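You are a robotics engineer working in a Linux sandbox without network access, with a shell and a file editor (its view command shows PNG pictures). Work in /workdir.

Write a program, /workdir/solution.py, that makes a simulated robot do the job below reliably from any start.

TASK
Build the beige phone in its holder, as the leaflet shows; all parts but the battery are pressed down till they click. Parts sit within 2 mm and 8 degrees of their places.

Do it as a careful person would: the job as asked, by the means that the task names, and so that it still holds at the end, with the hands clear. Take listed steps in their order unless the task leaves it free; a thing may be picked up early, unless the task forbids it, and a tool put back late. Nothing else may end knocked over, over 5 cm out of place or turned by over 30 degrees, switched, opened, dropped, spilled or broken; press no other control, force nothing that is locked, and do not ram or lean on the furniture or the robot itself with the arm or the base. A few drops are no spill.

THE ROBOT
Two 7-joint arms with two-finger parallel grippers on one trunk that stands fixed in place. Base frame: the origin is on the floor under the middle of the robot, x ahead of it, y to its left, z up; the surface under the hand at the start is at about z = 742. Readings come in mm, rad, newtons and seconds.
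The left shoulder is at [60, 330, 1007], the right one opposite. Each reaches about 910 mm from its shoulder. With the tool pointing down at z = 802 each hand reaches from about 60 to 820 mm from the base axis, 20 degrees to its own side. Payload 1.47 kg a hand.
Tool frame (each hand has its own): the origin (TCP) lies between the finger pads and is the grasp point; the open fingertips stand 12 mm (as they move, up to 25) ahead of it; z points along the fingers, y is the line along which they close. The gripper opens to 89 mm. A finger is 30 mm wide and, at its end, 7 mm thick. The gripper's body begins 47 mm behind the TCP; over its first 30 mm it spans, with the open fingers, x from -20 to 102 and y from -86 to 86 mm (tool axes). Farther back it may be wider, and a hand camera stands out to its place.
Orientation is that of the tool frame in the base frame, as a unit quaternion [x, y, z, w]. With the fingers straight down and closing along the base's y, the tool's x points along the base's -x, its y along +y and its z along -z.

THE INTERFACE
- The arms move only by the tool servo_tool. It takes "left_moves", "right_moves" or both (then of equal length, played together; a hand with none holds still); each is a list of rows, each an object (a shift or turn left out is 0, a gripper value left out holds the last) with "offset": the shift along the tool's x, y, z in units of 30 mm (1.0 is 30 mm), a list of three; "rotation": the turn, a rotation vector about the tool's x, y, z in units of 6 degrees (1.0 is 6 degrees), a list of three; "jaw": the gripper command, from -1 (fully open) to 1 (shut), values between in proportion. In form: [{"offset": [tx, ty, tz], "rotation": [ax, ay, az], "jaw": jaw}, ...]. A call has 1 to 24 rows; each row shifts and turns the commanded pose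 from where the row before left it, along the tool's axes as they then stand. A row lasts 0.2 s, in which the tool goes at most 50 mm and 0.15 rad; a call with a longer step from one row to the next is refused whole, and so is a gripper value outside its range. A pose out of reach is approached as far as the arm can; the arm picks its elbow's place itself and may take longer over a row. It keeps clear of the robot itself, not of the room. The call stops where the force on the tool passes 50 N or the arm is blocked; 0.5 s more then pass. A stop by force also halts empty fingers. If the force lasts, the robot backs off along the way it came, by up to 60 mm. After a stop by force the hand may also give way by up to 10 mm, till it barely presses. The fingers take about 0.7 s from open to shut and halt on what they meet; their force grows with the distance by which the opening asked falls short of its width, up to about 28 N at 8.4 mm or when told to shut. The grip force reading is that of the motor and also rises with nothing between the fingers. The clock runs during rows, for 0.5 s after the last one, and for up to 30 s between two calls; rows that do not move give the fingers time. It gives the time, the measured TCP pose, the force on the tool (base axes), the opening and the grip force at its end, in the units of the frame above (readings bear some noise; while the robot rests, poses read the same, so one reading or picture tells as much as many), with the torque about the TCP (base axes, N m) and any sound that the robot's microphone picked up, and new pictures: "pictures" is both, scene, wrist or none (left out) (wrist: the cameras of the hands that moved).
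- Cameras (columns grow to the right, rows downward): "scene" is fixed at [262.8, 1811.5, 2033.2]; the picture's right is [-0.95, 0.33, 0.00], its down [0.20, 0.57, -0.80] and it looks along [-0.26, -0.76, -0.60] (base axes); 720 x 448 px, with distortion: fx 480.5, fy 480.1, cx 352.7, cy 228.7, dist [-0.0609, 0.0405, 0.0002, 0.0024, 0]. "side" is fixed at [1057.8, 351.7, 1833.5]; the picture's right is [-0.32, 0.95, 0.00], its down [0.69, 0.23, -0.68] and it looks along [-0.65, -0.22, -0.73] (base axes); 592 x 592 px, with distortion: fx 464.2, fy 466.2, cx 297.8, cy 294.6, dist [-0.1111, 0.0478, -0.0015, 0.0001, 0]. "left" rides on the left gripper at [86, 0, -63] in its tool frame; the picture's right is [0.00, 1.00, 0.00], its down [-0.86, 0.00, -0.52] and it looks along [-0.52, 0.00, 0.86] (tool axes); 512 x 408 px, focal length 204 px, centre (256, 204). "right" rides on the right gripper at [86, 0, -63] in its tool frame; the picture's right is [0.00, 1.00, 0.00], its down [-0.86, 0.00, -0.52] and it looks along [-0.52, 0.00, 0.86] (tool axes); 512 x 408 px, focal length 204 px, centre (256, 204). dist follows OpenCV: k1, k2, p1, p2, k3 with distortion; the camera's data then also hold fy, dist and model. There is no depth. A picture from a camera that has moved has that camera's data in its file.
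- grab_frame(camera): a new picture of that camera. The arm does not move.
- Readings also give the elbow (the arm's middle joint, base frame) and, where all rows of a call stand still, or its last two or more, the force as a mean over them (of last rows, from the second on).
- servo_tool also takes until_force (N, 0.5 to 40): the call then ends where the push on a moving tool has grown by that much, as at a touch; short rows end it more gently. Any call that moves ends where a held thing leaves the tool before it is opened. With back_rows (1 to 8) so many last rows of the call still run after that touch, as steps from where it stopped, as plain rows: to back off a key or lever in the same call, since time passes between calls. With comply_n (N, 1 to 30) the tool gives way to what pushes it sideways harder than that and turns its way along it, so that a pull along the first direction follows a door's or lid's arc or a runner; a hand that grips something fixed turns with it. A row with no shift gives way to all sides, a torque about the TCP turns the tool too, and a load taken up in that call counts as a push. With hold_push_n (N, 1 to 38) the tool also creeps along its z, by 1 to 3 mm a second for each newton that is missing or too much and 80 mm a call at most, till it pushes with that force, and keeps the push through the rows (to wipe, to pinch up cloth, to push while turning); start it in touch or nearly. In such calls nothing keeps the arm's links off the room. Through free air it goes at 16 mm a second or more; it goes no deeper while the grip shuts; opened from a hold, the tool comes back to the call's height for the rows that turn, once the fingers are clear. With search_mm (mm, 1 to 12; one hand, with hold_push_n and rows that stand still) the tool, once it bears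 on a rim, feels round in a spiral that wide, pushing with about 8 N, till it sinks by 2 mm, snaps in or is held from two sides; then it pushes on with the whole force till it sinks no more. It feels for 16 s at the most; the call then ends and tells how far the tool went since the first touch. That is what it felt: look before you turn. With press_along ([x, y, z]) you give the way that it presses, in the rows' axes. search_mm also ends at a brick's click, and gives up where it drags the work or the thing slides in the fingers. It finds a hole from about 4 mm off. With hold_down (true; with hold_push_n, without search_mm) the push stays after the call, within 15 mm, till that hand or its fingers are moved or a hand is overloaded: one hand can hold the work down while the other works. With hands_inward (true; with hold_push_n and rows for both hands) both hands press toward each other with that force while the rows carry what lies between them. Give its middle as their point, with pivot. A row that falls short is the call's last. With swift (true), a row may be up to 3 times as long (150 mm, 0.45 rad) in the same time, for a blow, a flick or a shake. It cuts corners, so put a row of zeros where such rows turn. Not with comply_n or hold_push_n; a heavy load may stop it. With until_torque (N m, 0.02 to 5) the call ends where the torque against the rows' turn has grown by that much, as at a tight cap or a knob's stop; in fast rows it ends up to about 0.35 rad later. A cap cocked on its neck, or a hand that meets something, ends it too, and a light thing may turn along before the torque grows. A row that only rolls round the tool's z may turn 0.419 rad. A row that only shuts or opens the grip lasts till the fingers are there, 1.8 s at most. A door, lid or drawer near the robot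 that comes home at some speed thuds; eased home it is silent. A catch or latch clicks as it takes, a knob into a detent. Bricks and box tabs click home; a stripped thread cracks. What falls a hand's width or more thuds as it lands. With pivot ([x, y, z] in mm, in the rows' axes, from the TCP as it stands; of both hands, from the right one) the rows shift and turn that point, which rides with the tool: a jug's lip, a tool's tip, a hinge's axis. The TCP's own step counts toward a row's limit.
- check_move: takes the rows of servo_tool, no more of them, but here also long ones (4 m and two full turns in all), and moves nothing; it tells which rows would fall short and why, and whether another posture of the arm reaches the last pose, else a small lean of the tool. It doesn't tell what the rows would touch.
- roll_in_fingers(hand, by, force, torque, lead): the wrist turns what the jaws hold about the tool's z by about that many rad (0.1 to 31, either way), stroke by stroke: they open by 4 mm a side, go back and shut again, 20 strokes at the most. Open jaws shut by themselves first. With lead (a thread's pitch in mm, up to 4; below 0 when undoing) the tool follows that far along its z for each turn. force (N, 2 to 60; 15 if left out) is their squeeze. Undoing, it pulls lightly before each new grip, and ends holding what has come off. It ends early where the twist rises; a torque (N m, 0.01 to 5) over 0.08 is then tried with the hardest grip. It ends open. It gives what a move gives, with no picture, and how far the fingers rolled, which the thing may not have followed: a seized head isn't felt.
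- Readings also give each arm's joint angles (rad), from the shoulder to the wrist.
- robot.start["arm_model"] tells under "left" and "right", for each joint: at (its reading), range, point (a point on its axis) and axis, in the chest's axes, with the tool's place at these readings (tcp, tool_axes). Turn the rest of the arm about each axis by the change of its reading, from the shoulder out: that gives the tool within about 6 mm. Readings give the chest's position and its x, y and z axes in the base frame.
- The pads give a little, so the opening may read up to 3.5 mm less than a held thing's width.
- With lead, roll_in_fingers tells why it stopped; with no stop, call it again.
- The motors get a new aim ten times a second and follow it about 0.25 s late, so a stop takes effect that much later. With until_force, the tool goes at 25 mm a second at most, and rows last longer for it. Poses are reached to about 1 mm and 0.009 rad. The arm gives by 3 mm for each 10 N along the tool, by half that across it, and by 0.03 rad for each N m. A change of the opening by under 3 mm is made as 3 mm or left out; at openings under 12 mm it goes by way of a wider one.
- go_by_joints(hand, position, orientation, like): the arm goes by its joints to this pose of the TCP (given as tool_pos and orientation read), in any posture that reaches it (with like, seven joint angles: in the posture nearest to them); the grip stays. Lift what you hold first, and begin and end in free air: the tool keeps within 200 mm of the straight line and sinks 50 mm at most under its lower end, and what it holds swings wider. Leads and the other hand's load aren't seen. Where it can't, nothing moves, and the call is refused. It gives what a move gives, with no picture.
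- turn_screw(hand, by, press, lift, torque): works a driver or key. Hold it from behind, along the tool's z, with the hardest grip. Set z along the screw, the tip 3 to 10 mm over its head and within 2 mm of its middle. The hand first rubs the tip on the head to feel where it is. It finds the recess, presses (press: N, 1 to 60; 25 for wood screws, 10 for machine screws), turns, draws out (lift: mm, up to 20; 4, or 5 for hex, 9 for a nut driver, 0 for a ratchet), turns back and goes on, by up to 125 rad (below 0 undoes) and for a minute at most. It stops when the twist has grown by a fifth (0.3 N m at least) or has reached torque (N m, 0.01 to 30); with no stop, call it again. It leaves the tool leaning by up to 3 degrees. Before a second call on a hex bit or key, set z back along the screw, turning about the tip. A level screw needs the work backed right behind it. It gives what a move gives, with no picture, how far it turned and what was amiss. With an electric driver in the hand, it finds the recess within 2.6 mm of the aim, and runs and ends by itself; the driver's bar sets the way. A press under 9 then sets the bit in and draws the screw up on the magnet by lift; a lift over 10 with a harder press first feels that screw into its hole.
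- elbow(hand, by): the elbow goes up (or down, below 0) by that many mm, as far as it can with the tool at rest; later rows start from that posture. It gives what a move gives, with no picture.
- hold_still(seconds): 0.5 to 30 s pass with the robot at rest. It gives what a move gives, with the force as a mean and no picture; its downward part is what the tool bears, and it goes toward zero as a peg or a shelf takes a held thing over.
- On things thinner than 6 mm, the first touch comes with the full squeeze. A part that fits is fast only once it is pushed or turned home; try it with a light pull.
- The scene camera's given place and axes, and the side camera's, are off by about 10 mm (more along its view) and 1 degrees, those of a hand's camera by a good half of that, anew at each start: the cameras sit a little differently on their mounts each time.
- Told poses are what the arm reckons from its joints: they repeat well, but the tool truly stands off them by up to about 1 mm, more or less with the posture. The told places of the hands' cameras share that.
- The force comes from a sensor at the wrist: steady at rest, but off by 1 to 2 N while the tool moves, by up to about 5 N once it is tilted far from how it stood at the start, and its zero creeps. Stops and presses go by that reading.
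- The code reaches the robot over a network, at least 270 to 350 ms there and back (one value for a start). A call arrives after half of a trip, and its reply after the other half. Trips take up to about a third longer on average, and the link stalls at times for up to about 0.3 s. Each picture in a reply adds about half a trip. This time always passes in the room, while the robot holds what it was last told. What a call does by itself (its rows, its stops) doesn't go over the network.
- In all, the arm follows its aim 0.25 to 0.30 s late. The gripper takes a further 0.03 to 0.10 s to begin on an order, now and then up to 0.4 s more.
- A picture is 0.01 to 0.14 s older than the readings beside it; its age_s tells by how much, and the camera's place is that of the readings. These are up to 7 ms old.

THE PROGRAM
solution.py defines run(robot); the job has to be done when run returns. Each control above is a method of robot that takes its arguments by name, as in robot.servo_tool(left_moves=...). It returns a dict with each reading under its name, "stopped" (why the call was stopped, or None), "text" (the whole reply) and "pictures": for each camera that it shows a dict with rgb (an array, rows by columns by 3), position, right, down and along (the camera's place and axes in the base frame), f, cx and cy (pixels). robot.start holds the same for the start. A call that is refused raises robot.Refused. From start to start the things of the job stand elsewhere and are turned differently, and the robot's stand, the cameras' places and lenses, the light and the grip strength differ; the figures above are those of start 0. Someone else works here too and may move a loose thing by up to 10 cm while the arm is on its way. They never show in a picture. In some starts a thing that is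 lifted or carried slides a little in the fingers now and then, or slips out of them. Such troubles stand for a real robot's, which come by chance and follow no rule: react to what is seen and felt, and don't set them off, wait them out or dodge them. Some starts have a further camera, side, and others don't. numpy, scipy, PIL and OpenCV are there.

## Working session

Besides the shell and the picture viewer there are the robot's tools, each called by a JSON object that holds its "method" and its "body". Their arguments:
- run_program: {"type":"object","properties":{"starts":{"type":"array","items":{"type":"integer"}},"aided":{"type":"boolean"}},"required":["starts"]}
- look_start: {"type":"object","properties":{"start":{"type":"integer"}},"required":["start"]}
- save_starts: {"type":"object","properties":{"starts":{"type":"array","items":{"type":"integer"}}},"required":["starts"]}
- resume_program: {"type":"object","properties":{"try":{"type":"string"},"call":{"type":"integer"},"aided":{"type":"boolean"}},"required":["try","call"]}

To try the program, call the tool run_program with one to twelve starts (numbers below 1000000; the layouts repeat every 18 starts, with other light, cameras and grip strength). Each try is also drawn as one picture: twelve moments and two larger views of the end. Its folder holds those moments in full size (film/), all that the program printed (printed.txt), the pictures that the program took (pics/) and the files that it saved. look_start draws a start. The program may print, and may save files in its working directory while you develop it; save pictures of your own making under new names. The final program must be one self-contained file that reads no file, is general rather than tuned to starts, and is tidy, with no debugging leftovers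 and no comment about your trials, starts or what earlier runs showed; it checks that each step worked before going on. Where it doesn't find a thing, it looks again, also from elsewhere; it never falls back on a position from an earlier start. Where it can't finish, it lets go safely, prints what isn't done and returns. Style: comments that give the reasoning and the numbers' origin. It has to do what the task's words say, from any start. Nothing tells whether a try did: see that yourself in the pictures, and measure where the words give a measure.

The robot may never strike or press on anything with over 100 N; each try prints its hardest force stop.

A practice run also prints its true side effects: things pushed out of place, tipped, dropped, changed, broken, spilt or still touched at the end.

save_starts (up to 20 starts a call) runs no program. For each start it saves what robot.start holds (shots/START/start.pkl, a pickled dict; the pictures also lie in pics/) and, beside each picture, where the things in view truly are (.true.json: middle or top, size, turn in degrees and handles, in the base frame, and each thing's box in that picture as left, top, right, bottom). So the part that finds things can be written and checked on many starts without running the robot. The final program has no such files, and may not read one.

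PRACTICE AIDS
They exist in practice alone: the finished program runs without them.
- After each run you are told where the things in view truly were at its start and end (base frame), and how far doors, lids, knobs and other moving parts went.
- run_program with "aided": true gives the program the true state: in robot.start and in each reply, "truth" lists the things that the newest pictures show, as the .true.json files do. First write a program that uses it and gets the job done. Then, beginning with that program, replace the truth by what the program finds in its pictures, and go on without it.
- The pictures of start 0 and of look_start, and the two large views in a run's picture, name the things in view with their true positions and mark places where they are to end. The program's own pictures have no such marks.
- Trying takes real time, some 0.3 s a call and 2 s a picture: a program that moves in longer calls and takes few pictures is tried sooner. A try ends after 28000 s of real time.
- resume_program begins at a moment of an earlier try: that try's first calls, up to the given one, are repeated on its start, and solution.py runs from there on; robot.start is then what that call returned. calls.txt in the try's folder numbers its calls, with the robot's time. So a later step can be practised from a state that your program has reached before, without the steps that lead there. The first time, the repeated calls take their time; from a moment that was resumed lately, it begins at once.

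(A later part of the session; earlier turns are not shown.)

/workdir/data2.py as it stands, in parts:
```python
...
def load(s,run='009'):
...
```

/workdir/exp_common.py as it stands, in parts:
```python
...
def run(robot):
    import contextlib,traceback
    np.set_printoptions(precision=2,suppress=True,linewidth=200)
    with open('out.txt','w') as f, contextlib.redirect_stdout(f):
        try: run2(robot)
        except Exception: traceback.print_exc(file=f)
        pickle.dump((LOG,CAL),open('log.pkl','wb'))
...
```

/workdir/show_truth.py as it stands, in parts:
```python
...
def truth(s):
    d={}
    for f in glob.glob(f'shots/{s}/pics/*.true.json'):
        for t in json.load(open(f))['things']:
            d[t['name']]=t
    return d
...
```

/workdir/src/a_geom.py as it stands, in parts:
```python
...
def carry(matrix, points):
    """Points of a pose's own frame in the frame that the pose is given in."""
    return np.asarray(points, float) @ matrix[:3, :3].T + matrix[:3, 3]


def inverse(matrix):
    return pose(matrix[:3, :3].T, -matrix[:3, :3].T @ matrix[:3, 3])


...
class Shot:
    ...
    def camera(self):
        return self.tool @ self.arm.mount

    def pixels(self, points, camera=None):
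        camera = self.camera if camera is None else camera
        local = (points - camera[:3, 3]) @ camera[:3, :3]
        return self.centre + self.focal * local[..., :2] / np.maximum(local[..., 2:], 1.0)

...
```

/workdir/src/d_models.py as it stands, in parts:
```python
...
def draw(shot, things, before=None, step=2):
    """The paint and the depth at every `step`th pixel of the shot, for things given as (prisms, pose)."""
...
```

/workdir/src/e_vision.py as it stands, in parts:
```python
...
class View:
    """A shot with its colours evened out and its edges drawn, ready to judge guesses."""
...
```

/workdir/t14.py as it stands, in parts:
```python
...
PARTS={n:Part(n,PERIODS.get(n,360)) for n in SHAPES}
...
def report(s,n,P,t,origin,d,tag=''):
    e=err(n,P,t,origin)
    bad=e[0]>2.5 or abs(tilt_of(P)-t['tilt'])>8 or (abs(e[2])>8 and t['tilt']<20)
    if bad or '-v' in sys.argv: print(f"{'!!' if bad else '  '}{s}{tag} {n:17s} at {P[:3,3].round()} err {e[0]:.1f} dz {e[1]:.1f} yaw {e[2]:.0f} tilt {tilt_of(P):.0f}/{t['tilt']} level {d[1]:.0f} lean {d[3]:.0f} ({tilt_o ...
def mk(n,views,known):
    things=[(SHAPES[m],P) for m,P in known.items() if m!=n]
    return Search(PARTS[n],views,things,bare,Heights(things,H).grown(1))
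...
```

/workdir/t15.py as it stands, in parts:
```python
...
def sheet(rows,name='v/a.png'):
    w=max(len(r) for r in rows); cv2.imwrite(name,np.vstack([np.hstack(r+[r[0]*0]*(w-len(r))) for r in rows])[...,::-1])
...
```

View /workdir/v/a.png

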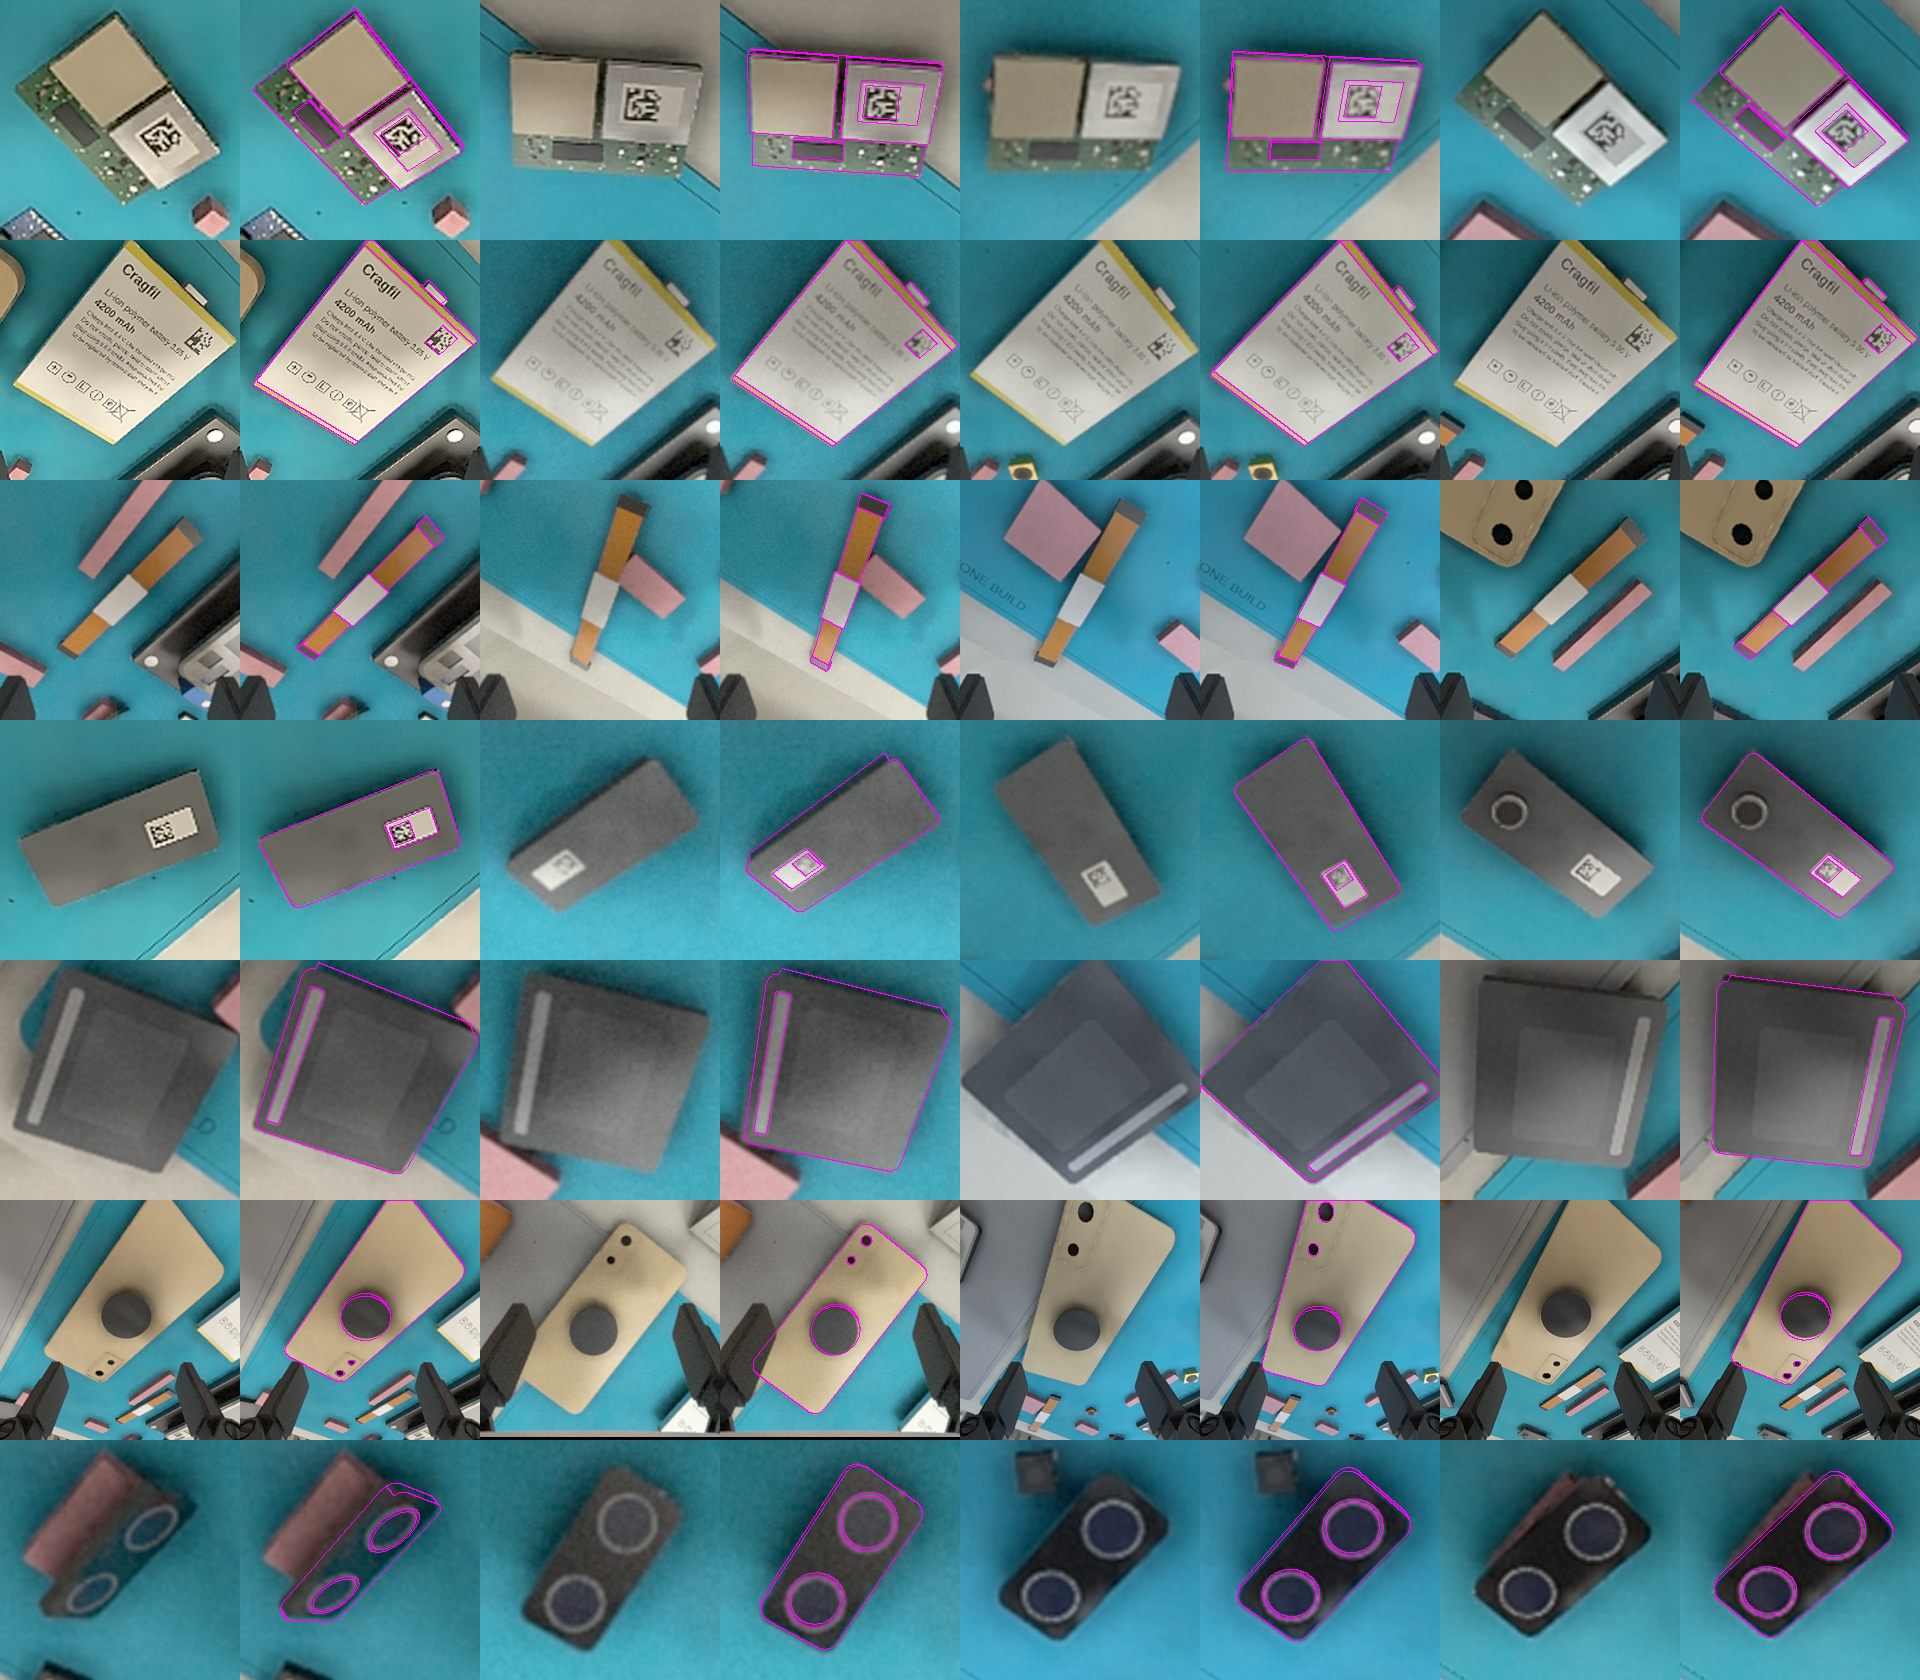

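```bash
cd /workdir; cat > t19.py <<'E'
from t15 import *
import t15
rows=[]
def big(sh,c,things,h):
    import copy
    p=sh.pixels(np.array(c,float)); r=h*204/max(carry(inverse(sh.camera),c)[2],1); k=160/r
    M=np.array([[k,0,160-k*p[0]],[0,k,120-k*p[1]]]); b=copy.copy(sh)
    b.rgb=np.clip(255*(cv2.warpAffine(sh.rgb,M,(320,240),flags=cv2.INTER_CUBIC)/255.)**.65,0,255).astype(np.uint8)[::-1,::-1].copy()[::-1,::-1]; b.focal=sh.focal*k; b.centre=sh.centre*k+M[:,2]
    im=b.rgb.copy()
    if things:
        pt,dp=draw(b,things,None,1); e=(pt!=np.roll(pt,1,0))|(pt!=np.roll(pt,1,1))|(np.abs(dp-np.roll(dp,1,0))>2); im[e]=(255,0,255)
    return im[::-1,::-1]
for n in sys.argv[1:]:
  for s in (13,16):
    S,A=load(s,'016'); sh=[x for x in S if x.tag==n]
    if not sh: continue
    t=sh[-1].truth[n]; c=carry(inverse(sh[0].arm.origin),t['centre']); cal=sorted([x for x in S if x.tag=='cal'],key=lambda x:np.linalg.norm(x.camera[:3,3]-c))[:2]
    se=mk(n,[View(x) for x in sh+cal],{}); r=se.run(c[:2]-15,c[:2]+15); report(s,n,r[0],t,sh[0].arm.origin,se.debug); h=PARTS[n].size.max()*.7
    rows.append([big(x,c,th,h) for x in sh for th in ([],[(SHAPES[n],r[0])])])
sheet(rows)
E
python3 t19.py "lower cover" "upper cover" "flex cable" "camera window"
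```

```text
(no output)
```

View /workdir/v/a.png

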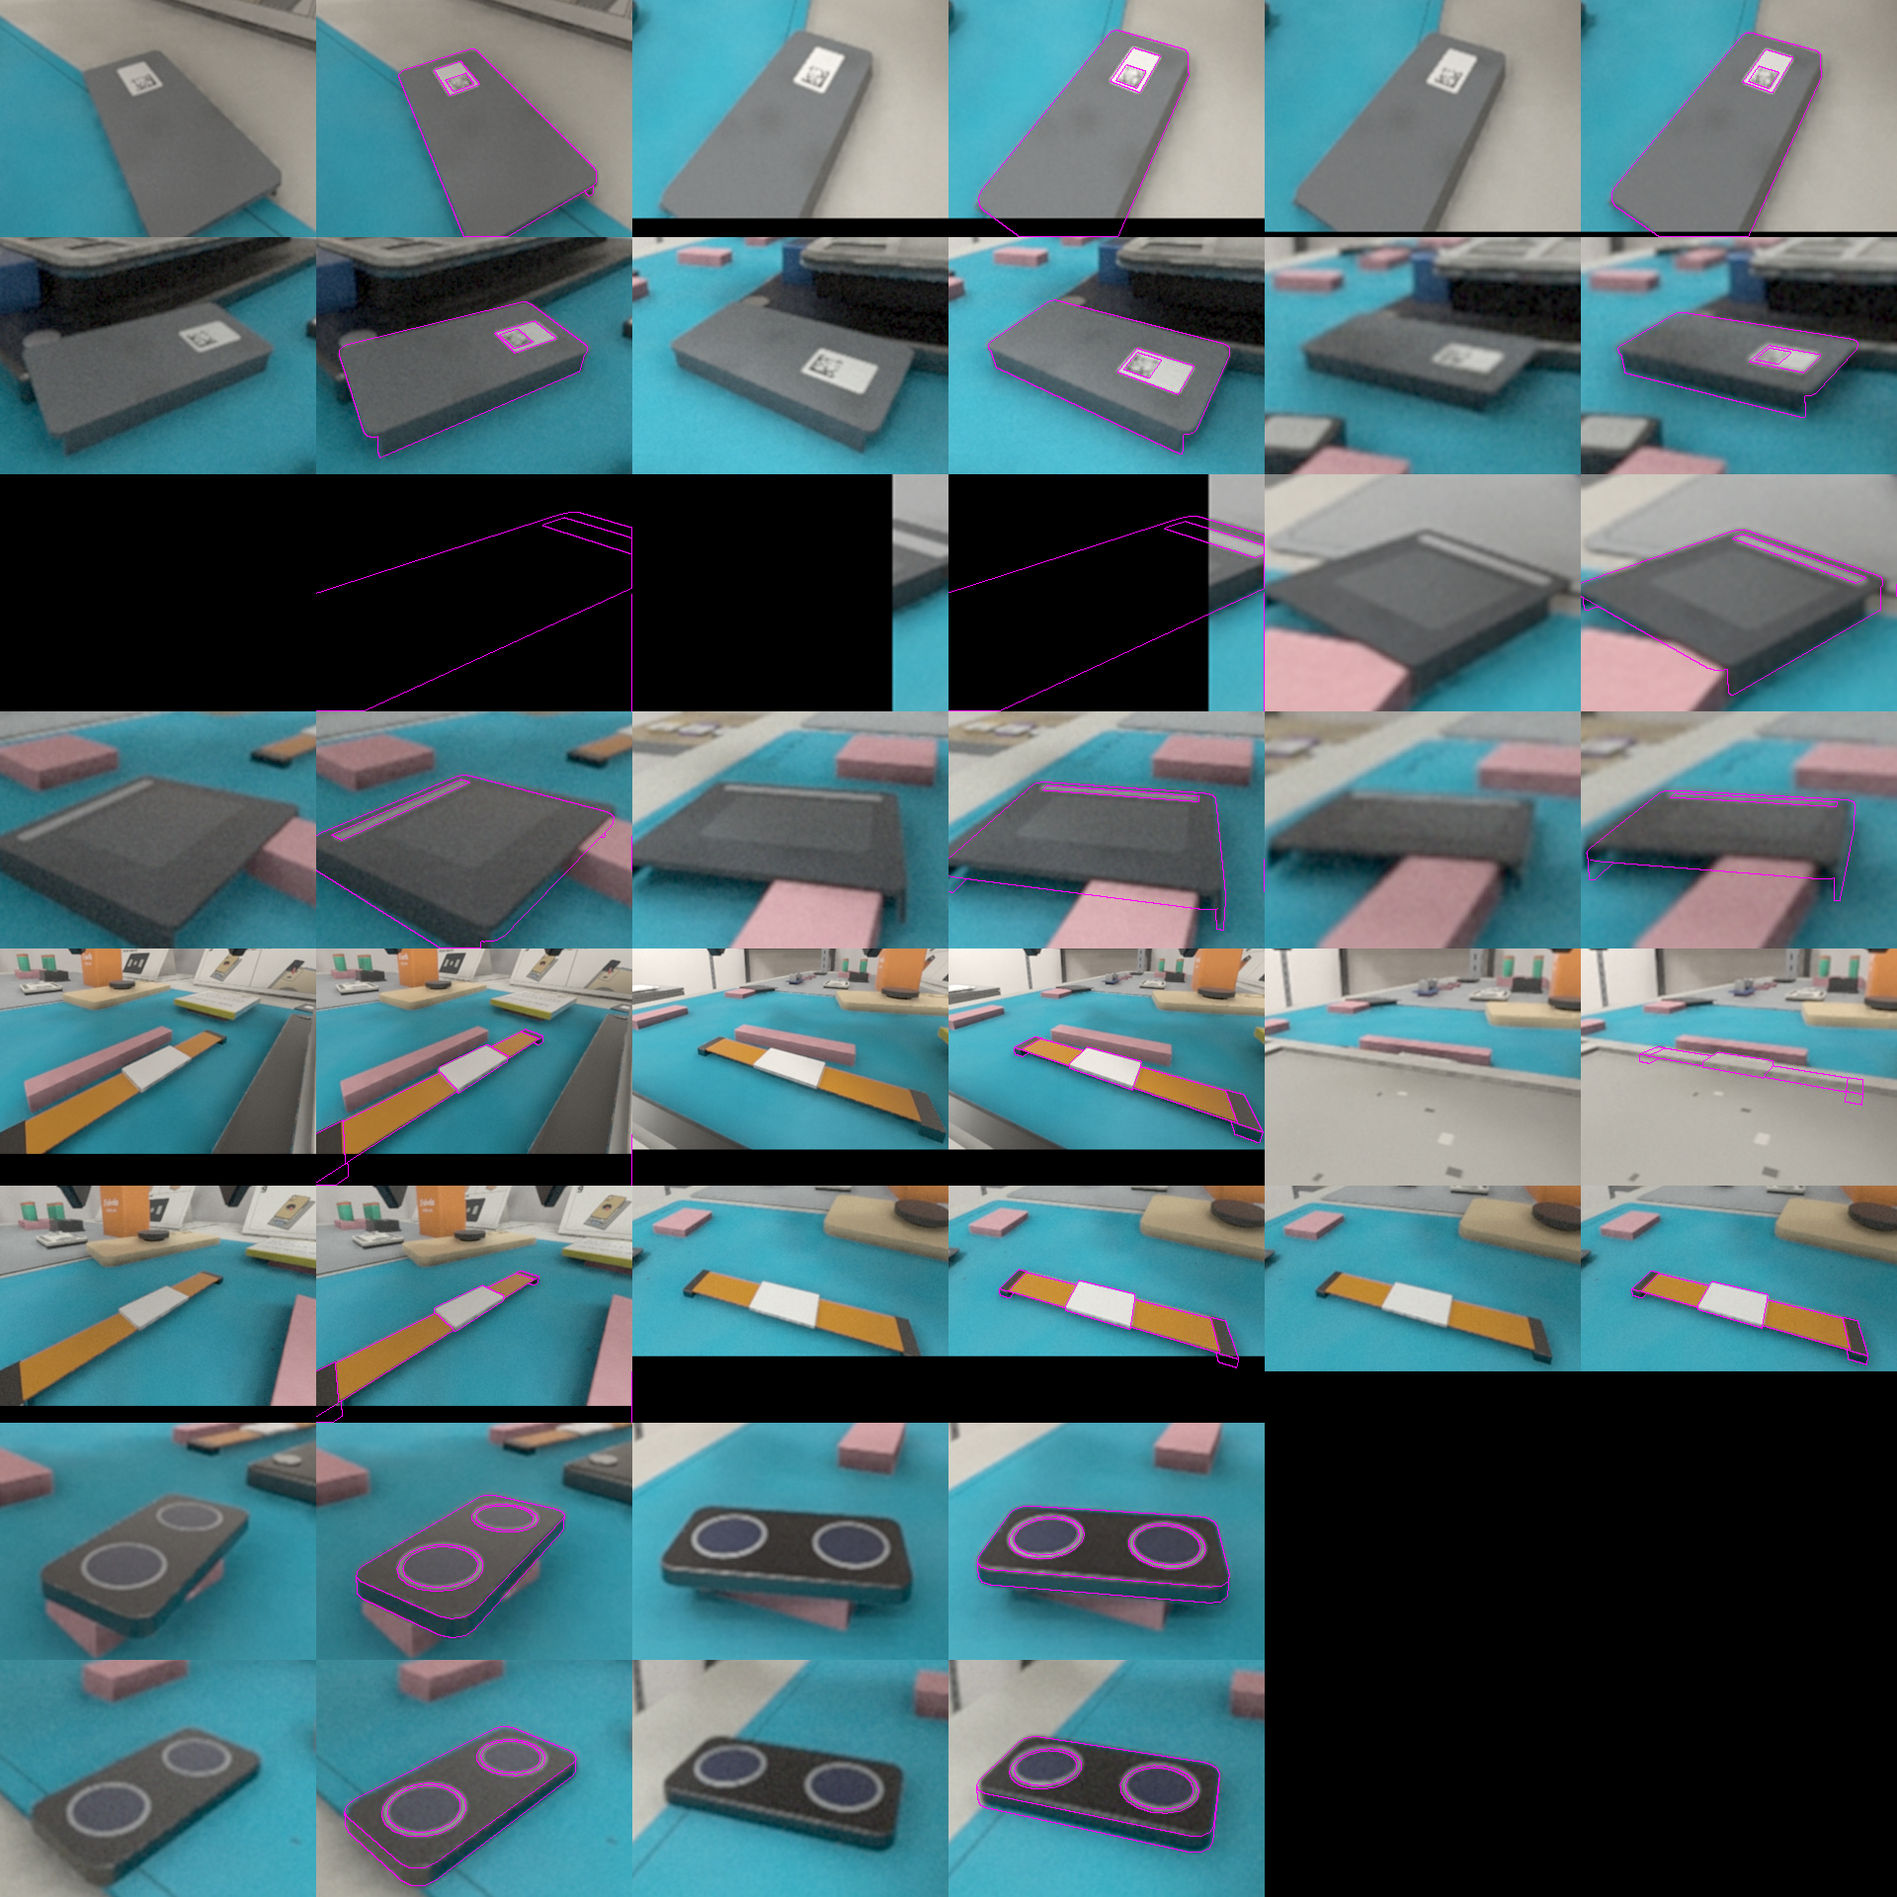

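```bash
cd /workdir && ls && ls src && cat mk.sh
```

```text
__pycache__
data.py
data2.py
exp1.py
exp2.py
exp3.py
exp4.py
exp_common.py
exp_survey.py
explib.py
mk.sh
old
pics
runs
sheet.py
shots
show_truth.py
solution.py
src
start0
t1.py
t10.py
t11.py
t12.py
t13.py
t14.py
t15.py
t16.py
t17.py
t18.py
t19.py
t2.py
t3.py
t4.py
t5.py
t6.py
t7.py
t8.py
t9.py
v
a_geom.py
b_arm.txt
c_frame.txt
d_models.py
e_vision.py
e_zparts.py
f_search.py
#!/bin/bash
cd /workdir; cat src/[a-y]_*.py "$@" > solution.py; python3 -m py_compile solution.py && wc -l solution.py
```

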